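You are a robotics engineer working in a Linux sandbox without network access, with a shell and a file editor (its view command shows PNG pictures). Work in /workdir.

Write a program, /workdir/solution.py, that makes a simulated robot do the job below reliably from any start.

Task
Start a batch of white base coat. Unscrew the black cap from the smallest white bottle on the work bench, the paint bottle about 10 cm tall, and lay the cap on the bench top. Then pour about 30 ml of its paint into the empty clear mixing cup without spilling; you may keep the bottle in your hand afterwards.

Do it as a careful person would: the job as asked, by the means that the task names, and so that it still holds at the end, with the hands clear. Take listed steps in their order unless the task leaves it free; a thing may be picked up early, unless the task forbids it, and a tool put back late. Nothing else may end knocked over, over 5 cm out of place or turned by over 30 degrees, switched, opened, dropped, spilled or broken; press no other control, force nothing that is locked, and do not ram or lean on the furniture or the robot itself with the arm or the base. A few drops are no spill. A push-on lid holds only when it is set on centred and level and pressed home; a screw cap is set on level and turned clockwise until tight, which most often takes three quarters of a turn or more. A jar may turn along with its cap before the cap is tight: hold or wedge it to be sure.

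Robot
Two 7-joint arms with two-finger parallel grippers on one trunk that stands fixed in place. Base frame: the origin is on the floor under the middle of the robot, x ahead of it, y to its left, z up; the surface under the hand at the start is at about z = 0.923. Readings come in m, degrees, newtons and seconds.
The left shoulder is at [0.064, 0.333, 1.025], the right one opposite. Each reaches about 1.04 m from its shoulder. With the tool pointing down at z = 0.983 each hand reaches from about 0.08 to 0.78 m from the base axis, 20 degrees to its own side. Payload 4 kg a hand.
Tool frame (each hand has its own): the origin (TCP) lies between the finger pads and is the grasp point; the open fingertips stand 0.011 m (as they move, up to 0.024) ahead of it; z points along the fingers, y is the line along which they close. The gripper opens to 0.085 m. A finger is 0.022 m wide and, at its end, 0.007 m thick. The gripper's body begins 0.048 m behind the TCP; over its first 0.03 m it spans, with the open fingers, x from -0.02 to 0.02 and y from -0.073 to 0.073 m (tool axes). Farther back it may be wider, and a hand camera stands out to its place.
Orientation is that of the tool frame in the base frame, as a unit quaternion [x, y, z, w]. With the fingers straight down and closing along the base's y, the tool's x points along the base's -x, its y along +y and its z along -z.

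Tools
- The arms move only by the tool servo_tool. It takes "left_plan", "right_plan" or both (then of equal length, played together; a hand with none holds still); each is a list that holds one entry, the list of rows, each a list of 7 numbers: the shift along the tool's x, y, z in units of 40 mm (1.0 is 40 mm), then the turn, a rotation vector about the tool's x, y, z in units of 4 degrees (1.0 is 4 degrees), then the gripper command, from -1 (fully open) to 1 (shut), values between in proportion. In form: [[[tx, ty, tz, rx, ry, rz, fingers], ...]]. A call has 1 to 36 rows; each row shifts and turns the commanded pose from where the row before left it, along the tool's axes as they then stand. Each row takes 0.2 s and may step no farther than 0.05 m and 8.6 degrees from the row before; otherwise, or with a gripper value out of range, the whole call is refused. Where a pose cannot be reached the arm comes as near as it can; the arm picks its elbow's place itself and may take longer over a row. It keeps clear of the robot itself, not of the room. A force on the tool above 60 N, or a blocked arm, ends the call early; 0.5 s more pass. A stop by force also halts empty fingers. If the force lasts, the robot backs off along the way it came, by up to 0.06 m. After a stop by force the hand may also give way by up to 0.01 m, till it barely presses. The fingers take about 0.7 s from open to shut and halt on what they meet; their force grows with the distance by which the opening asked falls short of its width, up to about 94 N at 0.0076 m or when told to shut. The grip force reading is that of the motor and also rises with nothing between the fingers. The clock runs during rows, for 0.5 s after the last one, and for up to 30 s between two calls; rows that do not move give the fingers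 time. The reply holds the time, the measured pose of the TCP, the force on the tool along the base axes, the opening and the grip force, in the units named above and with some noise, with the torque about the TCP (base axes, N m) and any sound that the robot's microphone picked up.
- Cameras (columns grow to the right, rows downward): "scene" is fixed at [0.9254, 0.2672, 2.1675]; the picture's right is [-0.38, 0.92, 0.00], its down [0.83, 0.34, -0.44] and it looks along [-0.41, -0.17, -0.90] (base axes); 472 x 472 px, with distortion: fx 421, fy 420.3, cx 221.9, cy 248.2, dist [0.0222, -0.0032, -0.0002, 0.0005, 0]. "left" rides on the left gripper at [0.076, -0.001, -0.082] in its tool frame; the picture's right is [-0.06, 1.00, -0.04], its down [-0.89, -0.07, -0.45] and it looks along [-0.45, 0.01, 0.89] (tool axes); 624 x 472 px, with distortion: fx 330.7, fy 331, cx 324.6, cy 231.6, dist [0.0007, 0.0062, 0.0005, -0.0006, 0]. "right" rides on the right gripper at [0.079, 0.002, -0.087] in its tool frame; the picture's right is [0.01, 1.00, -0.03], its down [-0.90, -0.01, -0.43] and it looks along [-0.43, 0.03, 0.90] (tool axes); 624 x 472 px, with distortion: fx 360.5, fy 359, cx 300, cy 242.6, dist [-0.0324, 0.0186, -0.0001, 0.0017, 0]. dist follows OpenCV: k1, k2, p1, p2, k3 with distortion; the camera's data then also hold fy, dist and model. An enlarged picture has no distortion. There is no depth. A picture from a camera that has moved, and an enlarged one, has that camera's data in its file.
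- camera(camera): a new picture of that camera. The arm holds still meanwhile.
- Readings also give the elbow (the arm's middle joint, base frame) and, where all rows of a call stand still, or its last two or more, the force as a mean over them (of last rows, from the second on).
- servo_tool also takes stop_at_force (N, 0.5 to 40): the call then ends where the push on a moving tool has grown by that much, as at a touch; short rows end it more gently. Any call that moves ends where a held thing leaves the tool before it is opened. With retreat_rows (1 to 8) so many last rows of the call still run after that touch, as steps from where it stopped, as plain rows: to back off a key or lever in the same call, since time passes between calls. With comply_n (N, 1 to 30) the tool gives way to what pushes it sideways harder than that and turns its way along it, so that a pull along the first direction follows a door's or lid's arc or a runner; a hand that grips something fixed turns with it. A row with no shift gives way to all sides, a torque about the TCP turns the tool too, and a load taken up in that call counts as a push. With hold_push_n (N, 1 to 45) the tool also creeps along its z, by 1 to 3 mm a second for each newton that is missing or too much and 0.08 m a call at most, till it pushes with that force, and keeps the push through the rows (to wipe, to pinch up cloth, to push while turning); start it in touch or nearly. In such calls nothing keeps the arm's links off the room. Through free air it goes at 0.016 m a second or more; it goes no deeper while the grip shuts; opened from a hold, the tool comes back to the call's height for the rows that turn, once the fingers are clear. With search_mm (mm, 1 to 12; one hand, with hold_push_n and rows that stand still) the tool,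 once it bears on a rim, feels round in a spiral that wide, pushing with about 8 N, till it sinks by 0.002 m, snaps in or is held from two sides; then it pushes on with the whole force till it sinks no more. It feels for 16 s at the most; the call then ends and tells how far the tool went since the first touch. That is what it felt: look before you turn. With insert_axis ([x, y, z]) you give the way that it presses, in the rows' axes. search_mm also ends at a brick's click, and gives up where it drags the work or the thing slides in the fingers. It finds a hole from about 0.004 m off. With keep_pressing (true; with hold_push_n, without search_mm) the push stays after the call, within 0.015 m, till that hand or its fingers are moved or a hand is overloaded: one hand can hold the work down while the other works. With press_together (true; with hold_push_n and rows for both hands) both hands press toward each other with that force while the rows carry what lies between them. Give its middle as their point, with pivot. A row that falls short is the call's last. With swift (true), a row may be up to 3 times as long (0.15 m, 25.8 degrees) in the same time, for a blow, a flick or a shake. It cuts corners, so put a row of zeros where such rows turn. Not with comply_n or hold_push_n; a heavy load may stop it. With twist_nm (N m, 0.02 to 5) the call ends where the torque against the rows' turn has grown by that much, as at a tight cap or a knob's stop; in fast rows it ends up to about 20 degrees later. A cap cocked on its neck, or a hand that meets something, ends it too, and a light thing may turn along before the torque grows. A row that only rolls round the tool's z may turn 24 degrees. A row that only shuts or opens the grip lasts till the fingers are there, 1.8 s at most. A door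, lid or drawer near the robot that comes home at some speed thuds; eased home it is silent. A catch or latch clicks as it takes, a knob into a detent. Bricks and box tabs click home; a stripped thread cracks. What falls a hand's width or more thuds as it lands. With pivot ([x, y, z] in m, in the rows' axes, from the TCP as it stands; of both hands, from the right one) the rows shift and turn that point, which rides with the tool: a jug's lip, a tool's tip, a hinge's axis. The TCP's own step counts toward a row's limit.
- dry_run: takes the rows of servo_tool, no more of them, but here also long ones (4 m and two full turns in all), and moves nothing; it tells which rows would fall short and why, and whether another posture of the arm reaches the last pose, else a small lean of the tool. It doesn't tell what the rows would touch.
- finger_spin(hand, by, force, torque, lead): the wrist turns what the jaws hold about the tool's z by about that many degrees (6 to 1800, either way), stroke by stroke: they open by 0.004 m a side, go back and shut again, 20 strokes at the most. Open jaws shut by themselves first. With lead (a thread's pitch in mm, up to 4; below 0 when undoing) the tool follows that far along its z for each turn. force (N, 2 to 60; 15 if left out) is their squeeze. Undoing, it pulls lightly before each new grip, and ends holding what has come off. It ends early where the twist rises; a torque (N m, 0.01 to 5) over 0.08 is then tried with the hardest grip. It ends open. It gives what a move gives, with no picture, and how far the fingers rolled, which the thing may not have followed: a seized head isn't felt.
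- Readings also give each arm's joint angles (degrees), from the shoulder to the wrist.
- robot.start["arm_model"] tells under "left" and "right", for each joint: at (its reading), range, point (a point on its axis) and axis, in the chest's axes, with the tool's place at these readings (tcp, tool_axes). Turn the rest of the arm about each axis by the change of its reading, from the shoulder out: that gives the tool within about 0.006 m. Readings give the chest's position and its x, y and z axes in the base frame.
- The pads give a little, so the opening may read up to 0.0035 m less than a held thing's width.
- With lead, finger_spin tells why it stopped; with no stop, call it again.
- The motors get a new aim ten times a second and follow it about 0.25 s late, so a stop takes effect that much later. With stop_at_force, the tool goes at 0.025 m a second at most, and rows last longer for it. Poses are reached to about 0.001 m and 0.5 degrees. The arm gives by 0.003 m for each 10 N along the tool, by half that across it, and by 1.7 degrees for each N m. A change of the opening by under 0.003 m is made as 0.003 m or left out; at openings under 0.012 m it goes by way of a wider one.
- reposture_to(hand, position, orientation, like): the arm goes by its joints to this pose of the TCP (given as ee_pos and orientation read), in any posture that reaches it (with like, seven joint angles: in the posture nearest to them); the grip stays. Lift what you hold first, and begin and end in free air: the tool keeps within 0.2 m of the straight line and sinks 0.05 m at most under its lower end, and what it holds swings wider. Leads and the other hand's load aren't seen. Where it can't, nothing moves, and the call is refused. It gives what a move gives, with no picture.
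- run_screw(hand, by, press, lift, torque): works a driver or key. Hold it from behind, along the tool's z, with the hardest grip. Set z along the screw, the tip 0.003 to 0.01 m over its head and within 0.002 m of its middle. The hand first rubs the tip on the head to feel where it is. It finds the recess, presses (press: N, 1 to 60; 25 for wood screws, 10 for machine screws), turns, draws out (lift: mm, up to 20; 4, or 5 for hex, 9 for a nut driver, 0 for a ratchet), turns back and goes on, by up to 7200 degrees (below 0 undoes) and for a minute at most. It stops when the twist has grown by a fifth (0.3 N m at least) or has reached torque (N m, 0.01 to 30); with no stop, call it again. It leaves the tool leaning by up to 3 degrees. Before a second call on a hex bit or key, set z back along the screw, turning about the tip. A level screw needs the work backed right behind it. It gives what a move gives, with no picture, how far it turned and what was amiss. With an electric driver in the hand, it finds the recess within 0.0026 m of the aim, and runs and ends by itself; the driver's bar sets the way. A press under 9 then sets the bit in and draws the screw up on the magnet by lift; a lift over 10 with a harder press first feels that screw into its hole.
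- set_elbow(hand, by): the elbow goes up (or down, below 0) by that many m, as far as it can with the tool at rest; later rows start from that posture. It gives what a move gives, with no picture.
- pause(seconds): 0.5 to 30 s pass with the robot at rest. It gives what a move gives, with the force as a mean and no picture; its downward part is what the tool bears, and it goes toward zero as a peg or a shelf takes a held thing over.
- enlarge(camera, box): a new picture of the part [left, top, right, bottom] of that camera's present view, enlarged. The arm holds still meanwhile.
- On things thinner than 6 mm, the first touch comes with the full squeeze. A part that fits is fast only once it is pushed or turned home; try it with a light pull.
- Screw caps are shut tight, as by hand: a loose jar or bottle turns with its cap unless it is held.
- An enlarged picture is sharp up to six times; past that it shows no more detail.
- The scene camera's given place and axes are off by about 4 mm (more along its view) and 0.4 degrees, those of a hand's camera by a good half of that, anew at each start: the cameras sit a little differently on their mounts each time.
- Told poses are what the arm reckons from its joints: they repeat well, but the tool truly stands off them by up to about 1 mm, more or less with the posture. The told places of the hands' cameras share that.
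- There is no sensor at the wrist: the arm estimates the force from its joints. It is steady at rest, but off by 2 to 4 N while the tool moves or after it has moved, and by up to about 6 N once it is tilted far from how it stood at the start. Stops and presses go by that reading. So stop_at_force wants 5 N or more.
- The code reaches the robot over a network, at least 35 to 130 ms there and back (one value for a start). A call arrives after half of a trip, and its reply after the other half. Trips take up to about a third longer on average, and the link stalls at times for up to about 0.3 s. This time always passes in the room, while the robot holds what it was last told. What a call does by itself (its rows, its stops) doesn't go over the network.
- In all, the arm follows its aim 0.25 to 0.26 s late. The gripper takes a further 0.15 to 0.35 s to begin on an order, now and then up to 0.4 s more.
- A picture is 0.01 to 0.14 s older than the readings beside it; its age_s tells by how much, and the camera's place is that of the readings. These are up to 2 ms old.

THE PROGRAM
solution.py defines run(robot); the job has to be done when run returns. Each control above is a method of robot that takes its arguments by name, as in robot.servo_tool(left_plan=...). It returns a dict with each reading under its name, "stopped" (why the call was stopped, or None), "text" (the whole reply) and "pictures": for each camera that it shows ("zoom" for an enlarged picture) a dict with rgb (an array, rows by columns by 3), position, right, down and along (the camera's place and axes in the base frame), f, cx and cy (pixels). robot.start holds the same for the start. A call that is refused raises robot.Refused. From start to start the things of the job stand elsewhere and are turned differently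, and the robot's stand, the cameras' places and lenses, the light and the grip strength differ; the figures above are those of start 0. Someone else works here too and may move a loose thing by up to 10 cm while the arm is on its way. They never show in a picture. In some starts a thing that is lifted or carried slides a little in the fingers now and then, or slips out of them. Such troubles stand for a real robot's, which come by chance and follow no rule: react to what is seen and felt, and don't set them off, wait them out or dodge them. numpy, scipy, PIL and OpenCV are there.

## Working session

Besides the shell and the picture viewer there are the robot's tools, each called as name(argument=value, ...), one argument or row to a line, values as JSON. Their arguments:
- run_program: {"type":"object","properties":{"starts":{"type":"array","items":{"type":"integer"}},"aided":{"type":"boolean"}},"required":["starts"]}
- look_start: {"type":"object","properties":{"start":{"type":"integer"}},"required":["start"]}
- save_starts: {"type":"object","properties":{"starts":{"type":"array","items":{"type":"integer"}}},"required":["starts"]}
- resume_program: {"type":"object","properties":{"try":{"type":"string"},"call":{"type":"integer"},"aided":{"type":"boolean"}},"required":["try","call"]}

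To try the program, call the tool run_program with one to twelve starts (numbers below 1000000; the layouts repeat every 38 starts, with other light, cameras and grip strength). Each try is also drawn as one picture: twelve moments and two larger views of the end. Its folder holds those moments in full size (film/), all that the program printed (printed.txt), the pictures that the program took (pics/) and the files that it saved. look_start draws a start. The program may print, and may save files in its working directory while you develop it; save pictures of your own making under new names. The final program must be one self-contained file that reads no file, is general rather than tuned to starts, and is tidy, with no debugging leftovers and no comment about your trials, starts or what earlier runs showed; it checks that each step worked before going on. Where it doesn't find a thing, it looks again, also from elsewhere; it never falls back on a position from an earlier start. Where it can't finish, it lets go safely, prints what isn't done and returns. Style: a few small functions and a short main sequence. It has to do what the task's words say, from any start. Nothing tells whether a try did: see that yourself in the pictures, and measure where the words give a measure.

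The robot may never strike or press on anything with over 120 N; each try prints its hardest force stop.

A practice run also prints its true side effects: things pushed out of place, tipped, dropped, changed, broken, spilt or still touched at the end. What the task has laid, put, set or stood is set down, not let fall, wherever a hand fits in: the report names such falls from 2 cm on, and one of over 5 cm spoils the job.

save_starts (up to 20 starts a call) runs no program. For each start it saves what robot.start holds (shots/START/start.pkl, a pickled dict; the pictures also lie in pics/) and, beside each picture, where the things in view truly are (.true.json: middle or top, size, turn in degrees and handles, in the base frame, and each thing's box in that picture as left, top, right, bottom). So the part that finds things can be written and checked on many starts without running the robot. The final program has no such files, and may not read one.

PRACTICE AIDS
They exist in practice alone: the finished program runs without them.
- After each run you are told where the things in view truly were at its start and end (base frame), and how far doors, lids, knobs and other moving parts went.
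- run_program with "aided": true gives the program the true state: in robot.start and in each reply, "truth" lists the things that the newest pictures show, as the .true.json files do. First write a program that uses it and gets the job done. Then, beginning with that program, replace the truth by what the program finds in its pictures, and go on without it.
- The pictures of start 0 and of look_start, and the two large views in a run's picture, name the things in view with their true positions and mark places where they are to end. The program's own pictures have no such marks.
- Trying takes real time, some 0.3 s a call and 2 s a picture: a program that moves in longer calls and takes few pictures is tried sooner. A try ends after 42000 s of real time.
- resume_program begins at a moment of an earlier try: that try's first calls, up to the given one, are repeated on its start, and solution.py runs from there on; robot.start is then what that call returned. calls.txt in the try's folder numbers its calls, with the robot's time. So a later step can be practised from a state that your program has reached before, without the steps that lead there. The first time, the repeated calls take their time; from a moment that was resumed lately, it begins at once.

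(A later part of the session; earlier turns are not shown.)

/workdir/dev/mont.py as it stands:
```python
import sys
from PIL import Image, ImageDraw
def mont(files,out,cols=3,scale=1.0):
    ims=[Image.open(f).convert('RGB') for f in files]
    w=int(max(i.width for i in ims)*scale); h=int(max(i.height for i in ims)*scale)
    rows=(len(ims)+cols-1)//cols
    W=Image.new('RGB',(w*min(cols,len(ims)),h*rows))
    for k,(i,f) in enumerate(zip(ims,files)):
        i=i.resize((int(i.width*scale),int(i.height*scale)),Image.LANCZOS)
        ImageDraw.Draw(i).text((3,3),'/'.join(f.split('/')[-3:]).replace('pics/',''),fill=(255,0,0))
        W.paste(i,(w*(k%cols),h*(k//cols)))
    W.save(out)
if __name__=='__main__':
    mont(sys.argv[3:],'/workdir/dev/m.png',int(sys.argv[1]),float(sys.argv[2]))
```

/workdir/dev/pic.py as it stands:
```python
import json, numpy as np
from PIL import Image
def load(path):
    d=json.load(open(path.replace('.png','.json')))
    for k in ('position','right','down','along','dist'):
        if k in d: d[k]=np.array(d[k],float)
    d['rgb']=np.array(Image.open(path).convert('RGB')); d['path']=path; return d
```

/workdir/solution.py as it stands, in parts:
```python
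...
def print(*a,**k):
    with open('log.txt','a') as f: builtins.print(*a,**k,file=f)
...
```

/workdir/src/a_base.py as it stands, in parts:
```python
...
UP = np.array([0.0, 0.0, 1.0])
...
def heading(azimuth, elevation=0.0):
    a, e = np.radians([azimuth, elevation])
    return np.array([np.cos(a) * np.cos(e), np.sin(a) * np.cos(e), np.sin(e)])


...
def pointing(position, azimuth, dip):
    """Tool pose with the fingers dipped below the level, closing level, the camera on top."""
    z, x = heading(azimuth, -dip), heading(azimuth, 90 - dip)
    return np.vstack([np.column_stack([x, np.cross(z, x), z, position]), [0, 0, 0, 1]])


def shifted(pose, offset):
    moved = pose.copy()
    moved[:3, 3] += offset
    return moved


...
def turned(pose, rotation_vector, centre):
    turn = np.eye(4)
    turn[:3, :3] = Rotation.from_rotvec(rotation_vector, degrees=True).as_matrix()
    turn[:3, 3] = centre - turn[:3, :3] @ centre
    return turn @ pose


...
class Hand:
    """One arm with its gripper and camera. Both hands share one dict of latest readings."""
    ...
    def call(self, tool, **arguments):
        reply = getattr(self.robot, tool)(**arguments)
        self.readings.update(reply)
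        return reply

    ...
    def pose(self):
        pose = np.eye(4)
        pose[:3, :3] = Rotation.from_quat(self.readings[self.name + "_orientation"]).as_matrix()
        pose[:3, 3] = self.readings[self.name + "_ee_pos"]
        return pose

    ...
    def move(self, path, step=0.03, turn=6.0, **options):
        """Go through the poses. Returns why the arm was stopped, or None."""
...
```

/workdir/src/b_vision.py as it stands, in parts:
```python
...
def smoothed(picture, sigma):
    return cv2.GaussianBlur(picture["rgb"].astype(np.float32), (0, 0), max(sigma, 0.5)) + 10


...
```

```bash
cd /workdir; for s in 4 5 7 8 10 11 12 13 15; do echo "$s: " $(grep -A40 "^45" runs/007_start$s/log.txt | grep level | tail -n 9 | sed -E 's/ *level \[ *([0-9.]+) +([0-9.]+) *\].*/:\1\/\2;/'); done; python3 dev/mont.py 4 0.75 $(ls runs/007_start9/pics/*zoom.png | tail -5 | head -4) $(ls runs/007_start8/pics/*zoom.png | tail -5 | head -4)
```

```text
4:  142.0 88:7.3/14.8; 142.9 89:11.9/17.7; 143.8 90:18./24.1; 146.0 90 90.0:23.2/24.7; 148.2 90 90.0:20.9/24.7; 151.2 92.3 92.1:25./31.; 153.4 92.3 92.1:26.8/31.3; :31.6/35.8; :31./35.8;
5:  141.3 85:15.9/16.2; 142.2 86:16.8/21.8; 143.2 87:18.8/23.8; 145.5 87 86.7:22.1/24.4; 147.8 87 86.7:22.1/27.1; 150.9 88.7 88.9:26.2/31.; 153.2 88.7 88.9:26.2/31.; :32.5/35.8; :32.5/36.1;
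7:  145.6 87:14.2/18.; 146.5 88:14.2/22.1; 147.3 89:20./23.5; 149.4 89 89.2:20.9/26.2; 151.6 89 89.2:23.5/27.4; 154.4 90.4 90.2:27.1/30.1; 156.6 90.4 90.2:27.7/30.1; :32.5/34.6; :32.2/34.6;
8:  142.1 88:13.6/15.9; 142.9 89:0./19.4; 143.7 90:20.9/22.9; 145.9 90 89.8:24.4/27.7; 148.0 90 89.8:24.1/27.1; 150.9 91.4 91.7:28.3/30.4; 153.1 91.4 91.7:28.3/30.4; :33.7/36.1; :32.8/36.1;
10:  141.8 88:13.6/17.4; 142.7 89:12.7/20.; 143.5 90:18.8/21.8; 145.7 90 90.2:20./23.8; 147.8 90 90.2:22.9/27.7; 150.8 91.5 91.5:25./30.4; 153.0 91.5 91.5:25.9/31.3; :32.2/35.2; :32.2/35.8;
11:  149.1 87:16.8/18.8; 150.2 88:17.7/18.5; 151.4 89:21.2/27.7; 153.9 89 89.1:22.9/27.7; 156.2 89 89.1:22.9/27.7; 159.4 90.5 90.4:26.5/31.; 161.7 90.5 90.4:30.7/34.3; :30.7/34.3; :31./34.3;
12:  150.7 87:15.1/19.4; 151.7 88:16.8/22.3; 152.8 89:21.5/23.8; 155.1 89 88.9:22.1/27.1; 157.4 89 88.9:22.9/29.2; 160.6 90.2 90.1:26.5/31.3; 163.0 90.2 90.1:26.5/31.; :31.9/34.9; :31.9/35.2;
13:  153.6 88:15.1/17.7; 154.4 89:15.6/23.5; 155.3 90:18.2/23.2; 157.4 90 89.6:22.1/26.8; 159.5 90 89.6:22.9/27.4; 162.4 91.5 91.7:26.5/30.4; 164.6 91.5 91.7:29.2/31.6; :33.4/37.; :34./37.;
15:  158.1 82:0./7.6; 159.0 84:11./12.5; 159.9 85:12.5/15.6; 160.8 86:12.2/22.1; 161.7 87:21.2/23.2; 163.9 87 86.6:27.7/30.4; 166.1 87 86.6:27.7/30.4; :33.7/36.1; :33.7/36.1;
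```

View /workdir/dev/m.png

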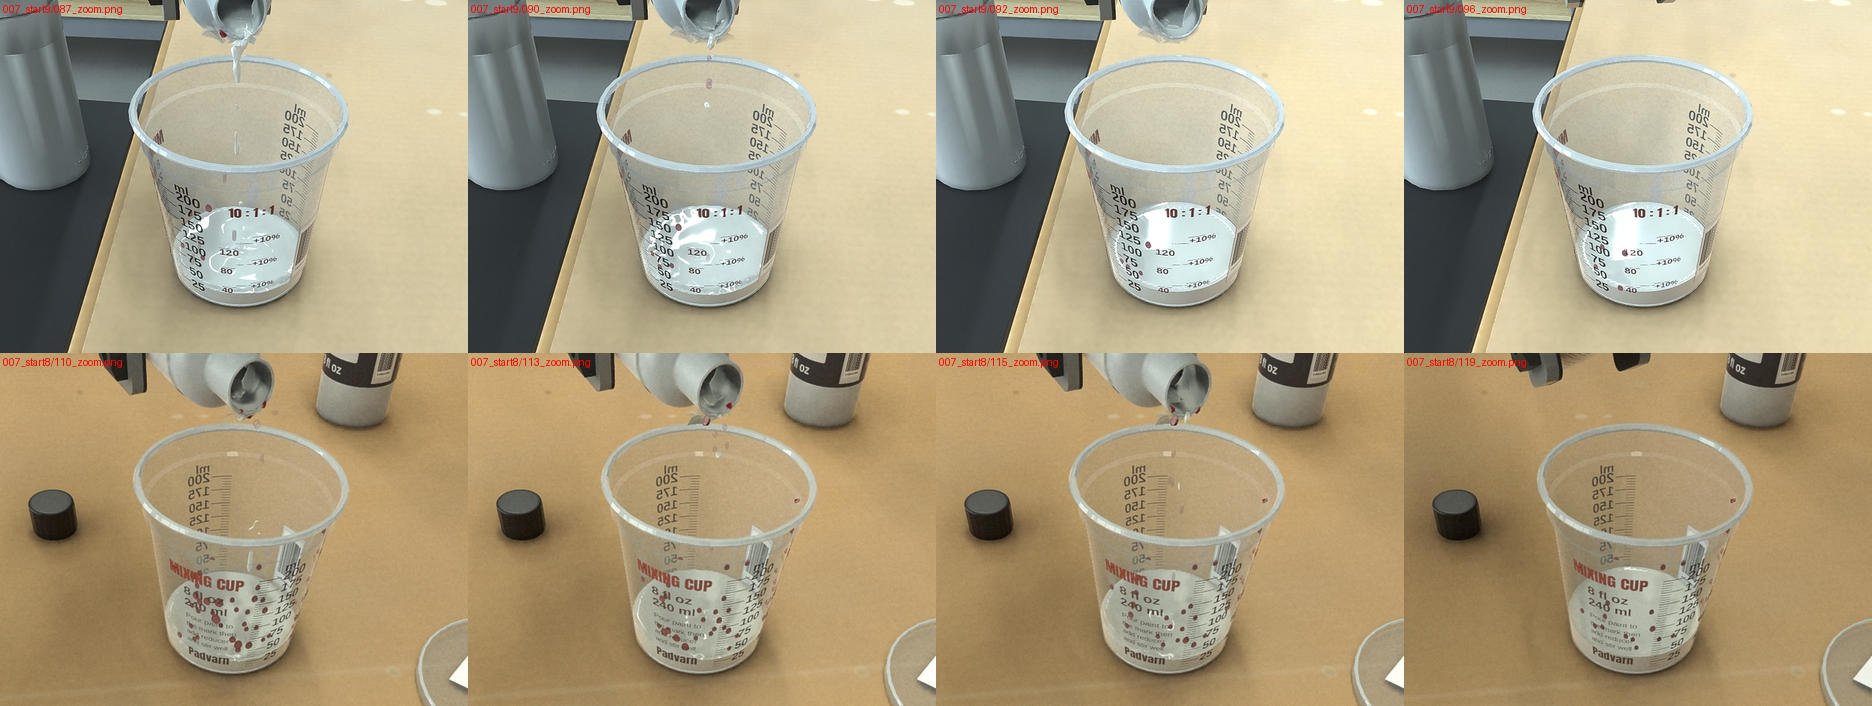

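```bash
cd /workdir; grep -n "^45\|^view" runs/007_start8/log.txt | cut -c1-30; awk '$2>120 && $2<136' runs/007_start8/calls.txt | tr '\n' ';'; tail -1 runs/007_start8/calls.txt; cat > dev/e4.py <<'E'
def run(robot):
    R=dict(robot.start); H=Hand(robot,'left',R); H.call('pause',seconds=0.5); H.opening=0.027
    H.move([shifted(H.pose,(1.2-H.pose[2,3])*UP),pointing([0.42,0.0,1.2],-90,0)],step=0.015,turn=3)
    P=H.pose
    H.move([shifted(turned(P,t*np.cross(UP,heading(-60)),P[:3,3]),-UP*min(t,90)/90*0.1) for t in (60,90,110,125)],turn=1.5)
    H.call('pause',seconds=20); print(np.degrees(np.arccos(H.pose[2,0])))
E
cat src/a_base.py src/b_vision.py dev/e4.py > solution.py
```

```text
16:view 0.2 40
19:view 122.4 right gap 0.0853
20:45 131.6 left gap 0.0335 (a
64 121.5 s servo_tool;65 122.4 s set_elbow;66 122.4 s camera;67 122.5 s enlarge;68 130.3 s servo_tool;69 131.6 s servo_tool;70 135.2 s servo_tool;71 135.9 s servo_tool;104 164.4 s enlarge
```

resume_program(
  try="runs/007_start8",
  call=104,
)

```text
start 8: the program ran to its end; ended at 207 s after 6 calls; force stops 0; side effects: spilled 14 ml or g; something was spilt; picture: runs/008_start8/film.png
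truly, at the start (base frame, m): white paint bottle middle [0.744, -0.212, 0.978], turned -164.0 degrees; work bench top top [0.55, 0.103, 0.929], turned -91.0 degrees; mixing cup middle [0.382, -0.096, 0.97], turned 42.0 degrees; bottle cap middle [0.515, 0.112, 1.088], turned -75.0 degrees; gloss clear bottle middle [0.515, 0.112, 1.012], turned -75.0 degrees; bottle cap middle [0.514, 0.335, 1.125], turned -124.0 degrees; nitrile glove middle [0.535, -0.313, 0.94]; paper slip middle [0.504, -0.156, 0.932], its own corners [[0.476, -0.145, 0.931], [0.509, -0.185, 0.931], [0.531, -0.167, 0.931], [0.498, -0.127, 0.931]], 100% lying open; cup lid middle [0.504, -0.156, 0.933], turned -91.0 degrees; reducer bottle middle [0.514, 0.335, 1.031], turned -124.0 degrees; tracing pad middle [0.508, -0.585, 0.965], turned -82.0 degrees; sketch pad middle [0.514, -0.595, 0.975], turned -84.0 degrees; wrapped panel pack middle [0.505, -0.585, 0.946], turned -85.0 degrees; plastic bag middle [0.281, -0.661, 0.963]; bottle cap middle [0.595, 0.369, 1.021], turned -126.0 degrees
truly, at the end (base frame, m): work bench top top [0.55, 0.103, 0.929], turned -91.0 degrees; mixing cup middle [0.382, -0.096, 0.97], turned 42.0 degrees; bottle cap middle [0.515, 0.112, 1.088], turned -75.0 degrees; gloss clear bottle middle [0.515, 0.112, 1.012], turned -75.0 degrees; bottle cap middle [0.3, -0.001, 0.938], turned 122.0 degrees; nitrile glove middle [0.535, -0.313, 0.94]; paper slip middle [0.504, -0.156, 0.932], its own corners [[0.476, -0.145, 0.931], [0.509, -0.185, 0.931], [0.531, -0.167, 0.931], [0.498, -0.127, 0.931]], 100% lying open; cup lid middle [0.504, -0.156, 0.933], turned -91.0 degrees; bottle cap middle [0.514, 0.335, 1.125], turned -124.0 degrees; reducer bottle middle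 [0.514, 0.335, 1.031], turned -124.0 degrees; tracing pad middle [0.508, -0.585, 0.965], turned -82.0 degrees; sketch pad middle [0.514, -0.595, 0.975], turned -84.0 degrees; wrapped panel pack middle [0.505, -0.585, 0.946], turned -85.0 degrees; plastic bag middle [0.281, -0.661, 0.963]; nitrile glove middle [0.73, -0.298, 0.941]; bottle cap middle [0.595, 0.369, 1.021], turned -126.0 degrees
107.4210965682426
```

resume_program(
  try="runs/007_start8",
  call=69,
)

```text
start 8: the program ran to its end; ended at 178 s after 6 calls; force stops 0; side effects: spilled 45 ml or g; something was spilt; picture: runs/009_start8/film.png
truly, at the start (base frame, m): white paint bottle middle [0.744, -0.212, 0.978], turned -164.0 degrees; work bench top top [0.55, 0.103, 0.929], turned -91.0 degrees; mixing cup middle [0.382, -0.096, 0.97], turned 42.0 degrees; bottle cap middle [0.515, 0.112, 1.088], turned -75.0 degrees; gloss clear bottle middle [0.515, 0.112, 1.012], turned -75.0 degrees; bottle cap middle [0.514, 0.335, 1.125], turned -124.0 degrees; nitrile glove middle [0.535, -0.313, 0.94]; paper slip middle [0.504, -0.156, 0.932], its own corners [[0.476, -0.145, 0.931], [0.509, -0.185, 0.931], [0.531, -0.167, 0.931], [0.498, -0.127, 0.931]], 100% lying open; cup lid middle [0.504, -0.156, 0.933], turned -91.0 degrees; reducer bottle middle [0.514, 0.335, 1.031], turned -124.0 degrees; tracing pad middle [0.508, -0.585, 0.965], turned -82.0 degrees; sketch pad middle [0.514, -0.595, 0.975], turned -84.0 degrees; wrapped panel pack middle [0.505, -0.585, 0.946], turned -85.0 degrees; plastic bag middle [0.281, -0.661, 0.963]; bottle cap middle [0.595, 0.369, 1.021], turned -126.0 degrees
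truly, at the end (base frame, m): work bench top top [0.55, 0.103, 0.929], turned -91.0 degrees; mixing cup middle [0.382, -0.096, 0.97], turned 42.0 degrees; bottle cap middle [0.515, 0.112, 1.088], turned -75.0 degrees; gloss clear bottle middle [0.515, 0.112, 1.012], turned -75.0 degrees; bottle cap middle [0.3, -0.001, 0.938], turned 122.0 degrees; nitrile glove middle [0.535, -0.313, 0.94]; paper slip middle [0.504, -0.156, 0.932], its own corners [[0.476, -0.145, 0.931], [0.509, -0.185, 0.931], [0.531, -0.167, 0.931], [0.498, -0.127, 0.931]], 100% lying open; cup lid middle [0.504, -0.156, 0.933], turned -91.0 degrees; bottle cap middle [0.514, 0.335, 1.125], turned -124.0 degrees; reducer bottle middle [0.514, 0.335, 1.031], turned -124.0 degrees; tracing pad middle [0.508, -0.585, 0.965], turned -82.0 degrees; sketch pad middle [0.514, -0.595, 0.975], turned -84.0 degrees; wrapped panel pack middle [0.505, -0.585, 0.946], turned -85.0 degrees; plastic bag middle [0.281, -0.661, 0.963]; nitrile glove middle [0.73, -0.298, 0.941]; bottle cap middle [0.595, 0.369, 1.021], turned -126.0 degrees
107.1664654067461
```

```bash
cd /workdir
cat > dev/sv.py <<'E'
import sys,glob,json,time
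exec(open('/workdir/src/a_base.py').read()); exec(open('/workdir/src/b_vision.py').read())
from pic import load; from PIL import Image
np.set_printoptions(precision=3,suppress=True,linewidth=170)
def classes(picture):
    rgb = smoothed(picture, 1.0)
    tint = np.log(rgb[..., 1:] / rgb[..., :1])
    warm = tint[..., 1] < np.percentile(tint[..., 1], 8) + 0.07
    bench_tint, bench_red = np.median(tint[warm], 0), np.median(rgb[warm][:, 0])
    light = rgb.max(-1) / bench_red
    bare = (np.abs(tint - bench_tint) < [0.05, 0.10]).all(-1) & (light > 0.6)
    return bare, light
if __name__=='__main__':
    out=[]
    for s in (5,7,8,11,12,14):
        fs=[f for f in sorted(glob.glob(f'/workdir/runs/007_start{s}/pics/*.png')) if '/000_' not in f][:4]
        row=[]
        for f in fs:
            p=load(f); bare,light=classes(p); im=p['rgb'].copy(); im[bare]=im[bare]*[0.6,1,0.6]; im[light<0.55]=[255,128,0]; im[light<0.45]=[255,0,0]
            row.append(cv2.resize(im,(416,315),interpolation=cv2.INTER_AREA))
        out.append(np.hstack(row))
    Image.fromarray(np.vstack(out[:5])).save('m.png')
E
cd dev; python3 sv.py
```

```text
(no output)
```

View /workdir/dev/m.png

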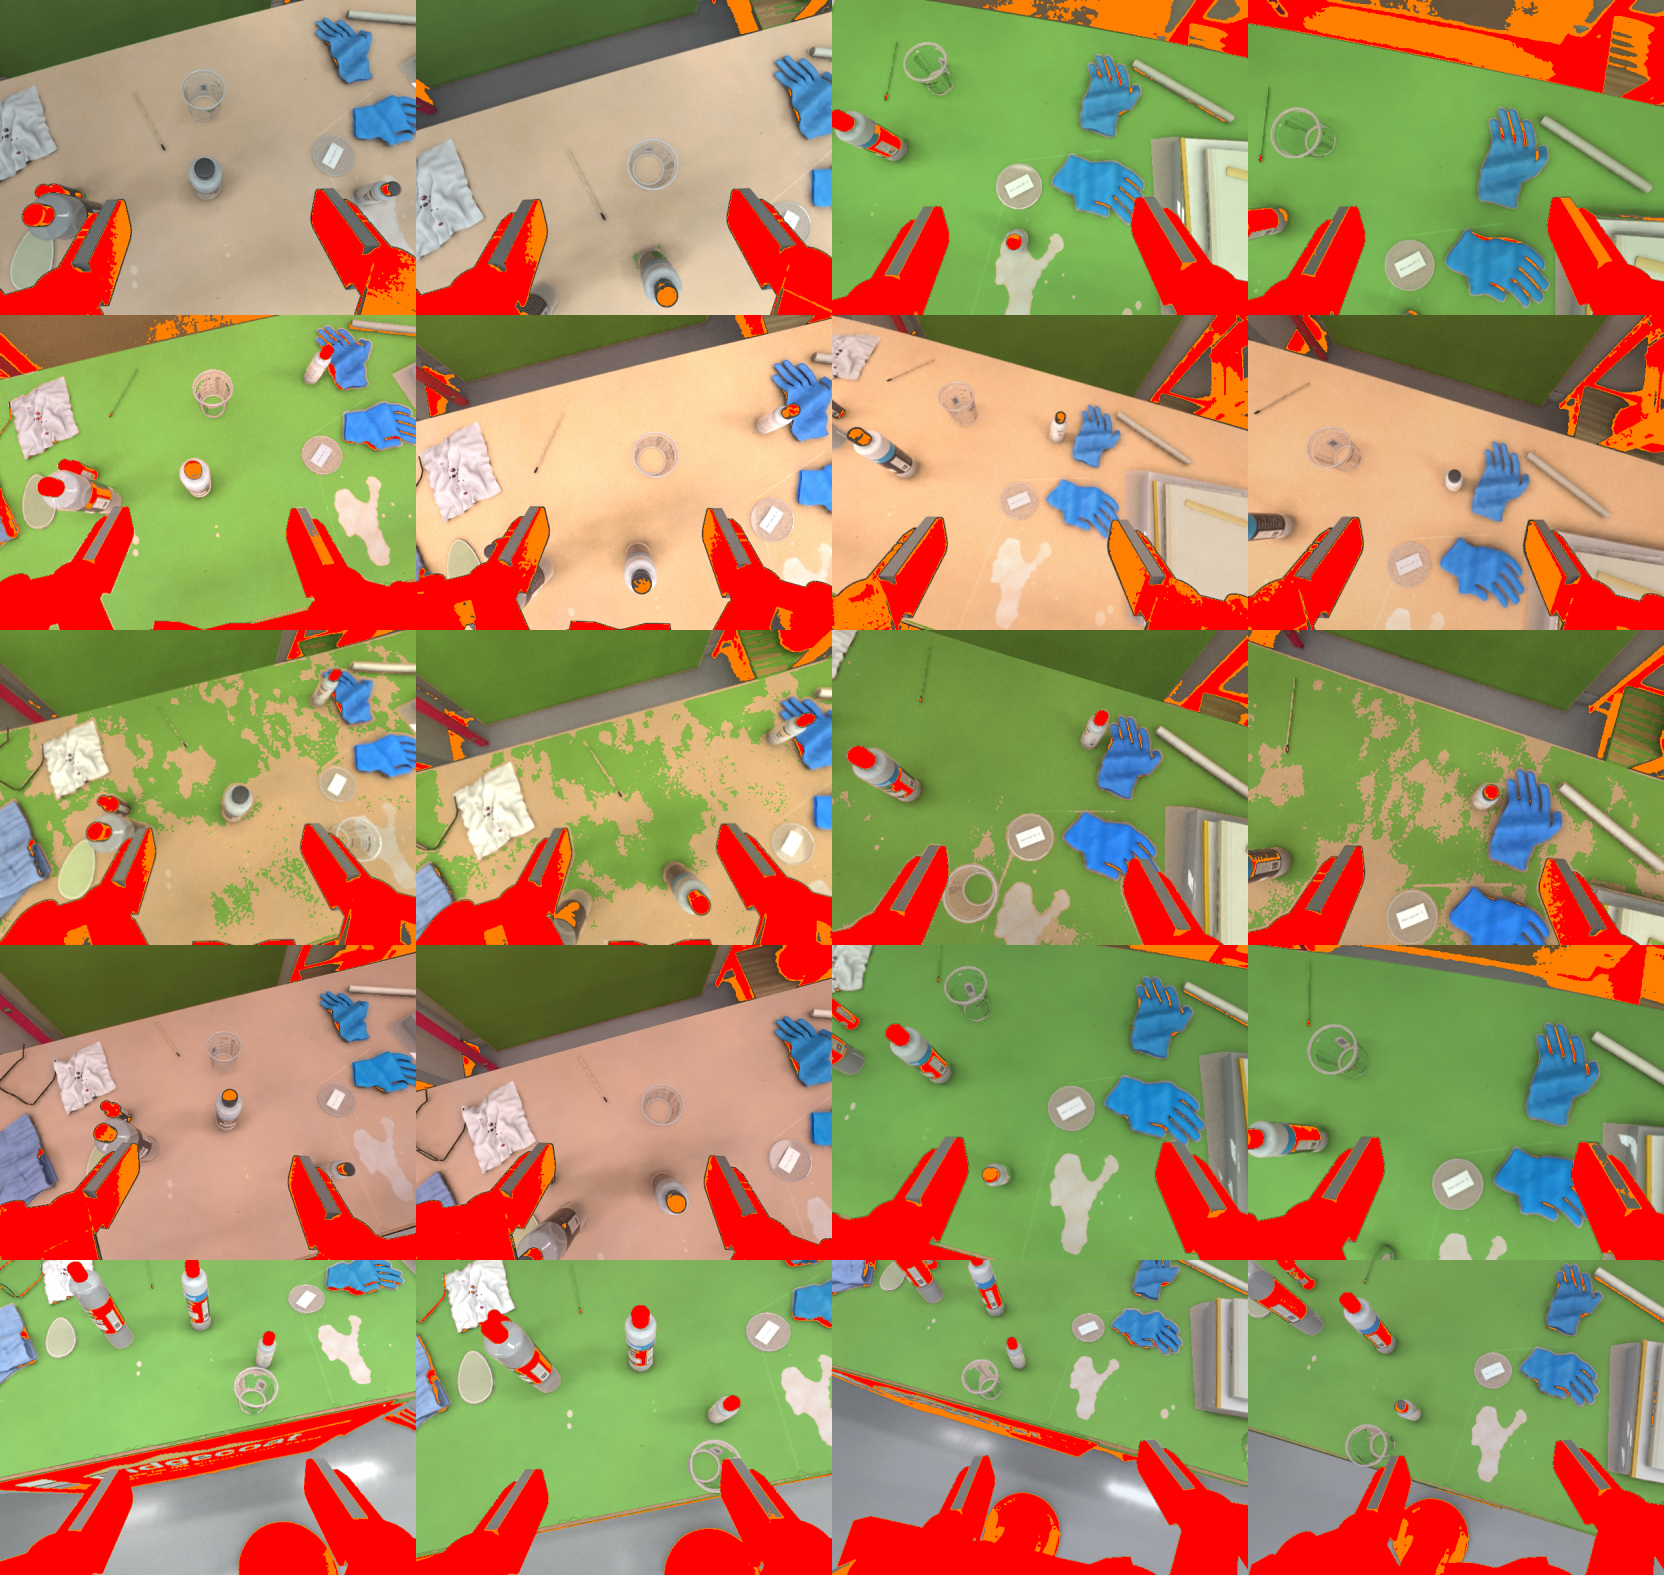

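```bash
cd /workdir && ls -la . src dev runs && cat src/a_base.py
```

```text
.:
total 52
drwxr-xr-x  8 agent agent  4096 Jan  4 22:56 .
drwxr-xr-x 22 root  root   4096 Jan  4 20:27 ..
drwxr-xr-x  2 agent agent  4096 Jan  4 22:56 dev
drwxr-xr-x  2 agent agent  4096 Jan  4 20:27 pics
drwxr-xr-x 23 agent agent  4096 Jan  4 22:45 runs
drwxr-xr-x 22 agent agent  4096 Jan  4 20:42 shots
-rw-r--r--  1 agent agent 13144 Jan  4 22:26 solution.py
drwxr-xr-x  2 agent agent  4096 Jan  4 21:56 src
drwxr-xr-x  3 agent agent  4096 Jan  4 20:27 start0

dev:
total 8852
drwxr-xr-x 2 agent agent    4096 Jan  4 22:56 .
drwxr-xr-x 8 agent agent    4096 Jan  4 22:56 ..
-rw-r--r-- 1 agent agent    7390 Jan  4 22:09 aided1.py
-rw-r--r-- 1 agent agent    2129 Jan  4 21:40 cal.py
-rw-r--r-- 1 agent agent    1335 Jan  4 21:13 e1.py
-rw-r--r-- 1 agent agent    1383 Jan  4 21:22 e2.py
-rw-r--r-- 1 agent agent    1095 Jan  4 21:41 e3.py
-rw-r--r-- 1 agent agent     421 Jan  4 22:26 e4.py
-rw-r--r-- 1 agent agent    2015 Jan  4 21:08 kin.py
-rw-r--r-- 1 agent agent    3452 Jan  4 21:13 lib0.py
-rw-r--r-- 1 agent agent    1718 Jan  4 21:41 lib1.py
-rw-r--r-- 1 agent agent 3071637 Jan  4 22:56 m.png
-rw-r--r-- 1 agent agent 3638408 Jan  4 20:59 m0.png
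-rw-r--r-- 1 agent agent 2284809 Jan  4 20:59 m1.png
-rw-r--r-- 1 agent agent     693 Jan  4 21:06 mont.py
-rw-r--r-- 1 agent agent     298 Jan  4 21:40 pic.py
-rw-r--r-- 1 agent agent    1134 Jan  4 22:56 sv.py
-rw-r--r-- 1 agent agent     456 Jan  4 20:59 truth.py

runs:
total 92
drwxr-xr-x 23 agent agent 4096 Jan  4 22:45 .
drwxr-xr-x  8 agent agent 4096 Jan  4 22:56 ..
drwxr-xr-x  4 agent agent 4096 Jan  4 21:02 002_start0
drwxr-xr-x  4 agent agent 4096 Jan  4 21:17 003_start0
drwxr-xr-x  4 agent agent 4096 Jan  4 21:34 004_start0
drwxr-xr-x  4 agent agent 4096 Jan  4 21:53 005_start0
drwxr-xr-x  4 agent agent 4096 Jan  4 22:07 006_start1
drwxr-xr-x  4 agent agent 4096 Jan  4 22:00 006_start2
drwxr-xr-x  4 agent agent 4096 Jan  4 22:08 006_start3
drwxr-xr-x  4 agent agent 4096 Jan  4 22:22 007_start10
drwxr-xr-x  4 agent agent 4096 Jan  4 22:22 007_start11
drwxr-xr-x  4 agent agent 4096 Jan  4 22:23 007_start12
drwxr-xr-x  4 agent agent 4096 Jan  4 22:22 007_start13
drwxr-xr-x  4 agent agent 4096 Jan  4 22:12 007_start14
drwxr-xr-x  4 agent agent 4096 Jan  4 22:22 007_start15
drwxr-xr-x  4 agent agent 4096 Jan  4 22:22 007_start4
drwxr-xr-x  4 agent agent 4096 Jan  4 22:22 007_start5
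drwxr-xr-x  4 agent agent 4096 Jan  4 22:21 007_start6
drwxr-xr-x  4 agent agent 4096 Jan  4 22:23 007_start7
drwxr-xr-x  4 agent agent 4096 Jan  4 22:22 007_start8
drwxr-xr-x  4 agent agent 4096 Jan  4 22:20 007_start9
drwxr-xr-x  4 agent agent 4096 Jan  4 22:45 008_start8
drwxr-xr-x  3 agent agent 4096 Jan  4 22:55 009_start8

src:
total 24
drwxr-xr-x 2 agent agent 4096 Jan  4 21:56 .
drwxr-xr-x 8 agent agent 4096 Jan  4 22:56 ..
-rw-r--r-- 1 agent agent 9386 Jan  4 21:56 a_base.py
-rw-r--r-- 1 agent agent 3337 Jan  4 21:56 b_vision.py
"""Uncap the small white paint bottle, lay the cap on the bench and pour 30 ml into the cup.

One hand lifts the bottle by its cap and passes it to the other. It then unscrews the cap, lays
it down and watches the level in the cup while the other hand pours. Lengths are in metres,
angles in degrees, poses are 4 x 4 matrices, and a thing's place is the middle of its foot.
"""
from itertools import product

import cv2
import numpy as np
from scipy import ndimage
from scipy.optimize import least_squares
from scipy.spatial.transform import Rotation

WANTED_ML = 30.0
UP = np.array([0.0, 0.0, 1.0])
SIDE = {"left": 1, "right": -1}
OTHER = {"left": "right", "right": "left"}
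OPEN = 0.085
ROUGH_BENCH_Z = 0.92

BOTTLE_RADIUS, BOTTLE_HEIGHT, NECK_RADIUS = 0.018, 0.097, 0.009
CAP_RADIUS, CAP_HEIGHT, CAP_TOP = 0.0125, 0.017, 0.100
RIM_RADIUS, RIM_HEIGHT, FOOT_RADIUS = 0.0407, 0.0814, 0.02895
FLOOR_RADIUS, FLOOR_HEIGHT, WALL_SLOPE = 0.0298, 0.0012, 0.102
CAP_GRIP, BODY_GRIP = 0.109, 0.030  # heights of the two hands' TCPs over the bottle's foot

DOWNWARD_POSTURE = [15, 0, 0, 60, 0, 90, -10]
SIDEWAYS_POSTURE = [0, 29, 0, 129, 87, -88, -22]


class Failed(Exception):
    """A step could not be done."""


# ---------------------------------------------------------------- geometry

def unit(vector):
    return np.asarray(vector, float) / np.linalg.norm(vector)


def heading(azimuth, elevation=0.0):
    a, e = np.radians([azimuth, elevation])
    return np.array([np.cos(a) * np.cos(e), np.sin(a) * np.cos(e), np.sin(e)])


def bearing(hand, point):
    """Azimuth of a point as seen from that hand's shoulder."""
    return np.degrees(np.arctan2(point[1] - 0.333 * SIDE[hand], point[0] - 0.064))


def pointing(position, azimuth, dip):
    """Tool pose with the fingers dipped below the level, closing level, the camera on top."""
    z, x = heading(azimuth, -dip), heading(azimuth, 90 - dip)
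    return np.vstack([np.column_stack([x, np.cross(z, x), z, position]), [0, 0, 0, 1]])


def shifted(pose, offset):
    moved = pose.copy()
    moved[:3, 3] += offset
    return moved


def backed(pose, distance):
    return shifted(pose, -distance * pose[:3, 2])


def turned(pose, rotation_vector, centre):
    turn = np.eye(4)
    turn[:3, :3] = Rotation.from_rotvec(rotation_vector, degrees=True).as_matrix()
    turn[:3, 3] = centre - turn[:3, :3] @ centre
    return turn @ pose


def subdivided(path, step, turn):
    """The path with poses put in, so that none is over a step or a turn from the last."""
    poses = [path[0]]
    for a, b in zip(path, path[1:]):
        shift = b[:3, 3] - a[:3, 3]
        spin = Rotation.from_matrix(b[:3, :3] @ a[:3, :3].T).as_rotvec(degrees=True)
        count = int(np.ceil(max(np.linalg.norm(shift) / step, np.linalg.norm(spin) / turn)))
        poses += [shifted(turned(a, spin * k / count, a[:3, 3]), shift * k / count)
                  for k in range(1, count + 1)]
    return poses


def ring(centre, radius, count=90):
    angle = np.linspace(0, 2 * np.pi, count, endpoint=False)
    return centre + radius * np.column_stack([np.cos(angle), np.sin(angle), 0 * angle])


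# ---------------------------------------------------------------- the robot

class Hand:
    """One arm with its gripper and camera. Both hands share one dict of latest readings."""

    def __init__(self, robot, name, readings):
        self.robot, self.name, self.readings = robot, name, readings
        self.side = SIDE[name]
        self.opening = OPEN

    def call(self, tool, **arguments):
        reply = getattr(self.robot, tool)(**arguments)
        self.readings.update(reply)
        return reply

    @property
    def pose(self):
        pose = np.eye(4)
        pose[:3, :3] = Rotation.from_quat(self.readings[self.name + "_orientation"]).as_matrix()
        pose[:3, 3] = self.readings[self.name + "_ee_pos"]
        return pose

    @property
    def gap(self):
        return self.readings[self.name + "_finger_gap"]

    def holds(self, radius):
        return abs(self.gap + 0.002 - 2 * radius) < 0.005 and self.gap > self.opening + 0.002

    def rows(self, path, step, turn):
        poses = subdivided([self.pose, *path], step, turn)
        steps = [np.linalg.inv(a) @ b for a, b in zip(poses, poses[1:])] or [np.eye(4)] * 2
        return [[*(s[:3, 3] / 0.04).tolist(),
                 *(Rotation.from_matrix(s[:3, :3]).as_rotvec(degrees=True) / 4).tolist(),
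                 1 - 2 * self.opening / OPEN] for s in steps]

    def reaches(self, path):
        rows = self.rows(path, 1.0, 60)
        return "every row is in reach" in self.call("dry_run", **{self.name + "_plan": [rows]})["text"]

    def move(self, path, step=0.03, turn=6.0, **options):
        """Go through the poses. Returns why the arm was stopped, or None."""
        rows = self.rows(path, step, turn)
        for first in range(0, len(rows), 36):
            plan = {self.name + "_plan": [rows[first:first + 36]]}
            stopped = self.call("servo_tool", **plan, **options)["stopped"]
            if stopped:
                return stopped
        return None

    def is_at(self, pose):
        return np.abs(self.pose - pose)[:3, 3].max() < 0.005 and np.abs(self.pose - pose).max() < 0.05

    def go(self, path, **options):
        stopped = self.move(path, **options)
        if not stopped and not self.is_at(path[-1]):
            stopped = self.move(path[-1:], **options)
        if stopped or not self.is_at(path[-1]):
            raise Failed(f"the {self.name} hand did not arrive ({stopped or 'out of reach'})")

    def grip(self, opening):
        self.opening = opening
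        self.move([])

    def take_posture(self, pose, joints):
        self.call("reposture_to", hand=self.name, position=pose[:3, 3].tolist(), like=joints,
                  orientation=Rotation.from_matrix(pose[:3, :3]).as_quat().tolist())

    def picture(self):
        return self.call("camera", camera=self.name)["pictures"][self.name]

    def close_up(self, picture, point, span):
        """Enlarge the present view, of which picture was taken, around a point."""
        half = 500 * span * pixels_per_mm(picture, point)
        size = np.array(picture["rgb"].shape[1::-1])
        middle = np.clip(project(picture, point), 0, size)
        box = np.clip([middle - half, middle + half], 0, size).astype(int).ravel().tolist()
        return self.call("enlarge", camera=self.name, box=box)["pictures"]["zoom"]


# ---------------------------------------------------------------- keeping clear

def hand_spheres(gap):
    """Rows of x, y, z, radius in the tool frame that cover fingers, cameras and wrist."""
    half = [(0, gap / 2 + 0.003, 0.012, 0.013), (0, gap / 2 + 0.008, -0.015, 0.02),
            (0, gap / 4 + 0.03, -0.05, 0.026), (0, 0.04, -0.08, 0.028), (0.055, 0.025, -0.155, 0.03)]
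    trunk = [(0, 0, z, 0.05) for z in (-0.11, -0.15, -0.19, -0.23, -0.27)]
    return np.vstack([half, np.multiply(half, [1, -1, 1, 1]), trunk,
                      (0, 0, -0.31, 0.07), (0.082, 0, -0.092, 0.027)])


def laden_spheres(pose, foot):
    """The spheres of a hand at that pose together with the bottle standing at foot."""
    axis = foot + np.outer(np.linspace(0.008, 0.092, 8), UP)
    radii = [0.021] * 6 + [0.017, 0.012]
    bottle = np.column_stack([(axis - pose[:3, 3]) @ pose[:3, :3], radii])
    return np.vstack([hand_spheres(2 * BOTTLE_RADIUS), bottle])


def as_cylinders(pose, spheres):
    """Upright cylinders (x, y, radius, bottom, top) round the spheres of a hand at that pose."""
    x, y, z = (spheres[:, :3] @ pose[:3, :3].T + pose[:3, 3]).T
    return list(zip(x, y, spheres[:, 3], z - spheres[:, 3], z + spheres[:, 3]))


def standing(foot, radius, height):
    return (foot[0], foot[1], radius, foot[2], foot[2] + height)


def clearance(path, spheres, cylinders):
    """The least distance between the spheres, carried along the path, and the cylinders."""
    poses = np.array(subdivided(path, 0.02, 6))
    centres = spheres[:, :3] @ poses[:, :3, :3].transpose(0, 2, 1) + poses[:, None, :3, 3]
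    x, y, z = centres.transpose(2, 0, 1)[..., None]
    cx, cy, radius, bottom, top = np.transpose(cylinders)
    aside = np.maximum(np.hypot(x - cx, y - cy) - radius, 0)
    over = np.maximum(np.maximum(z - top, bottom - z), 0)
    return (np.hypot(aside, over) - spheres[:, 3:]).min()


def route(start, goal, spheres, cylinders):
    """The lowest way up, across and down to the goal that keeps clear."""
    needed = min(0.03, *(clearance([end], spheres, cylinders) - 0.002 for end in (start, goal)))
    for height in max(start[2, 3], goal[2, 3]) + np.arange(0, 0.25, 0.03):
        path = [shifted(end, (height - end[2, 3]) * UP) for end in (start, goal)] + [goal]
        if clearance([start, *path], spheres, cylinders) >= needed:
            break
    return path


def choose(hand, options, plan, what):
    """The first option whose plan (room, path, result) is in reach and has ample or enough room."""
    tight = []
    for option in options:
        room, path, result = plan(*option)
        if room >= 0.028 and hand.reaches(path):
            return result
        if 0.008 < room < 0.028:
            tight.append((room, path, result))
    for _, path, result in sorted(tight, key=lambda entry: -entry[0]):
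        if hand.reaches(path):
            return result
    raise Failed(f"there is no clear way to {what}")
```

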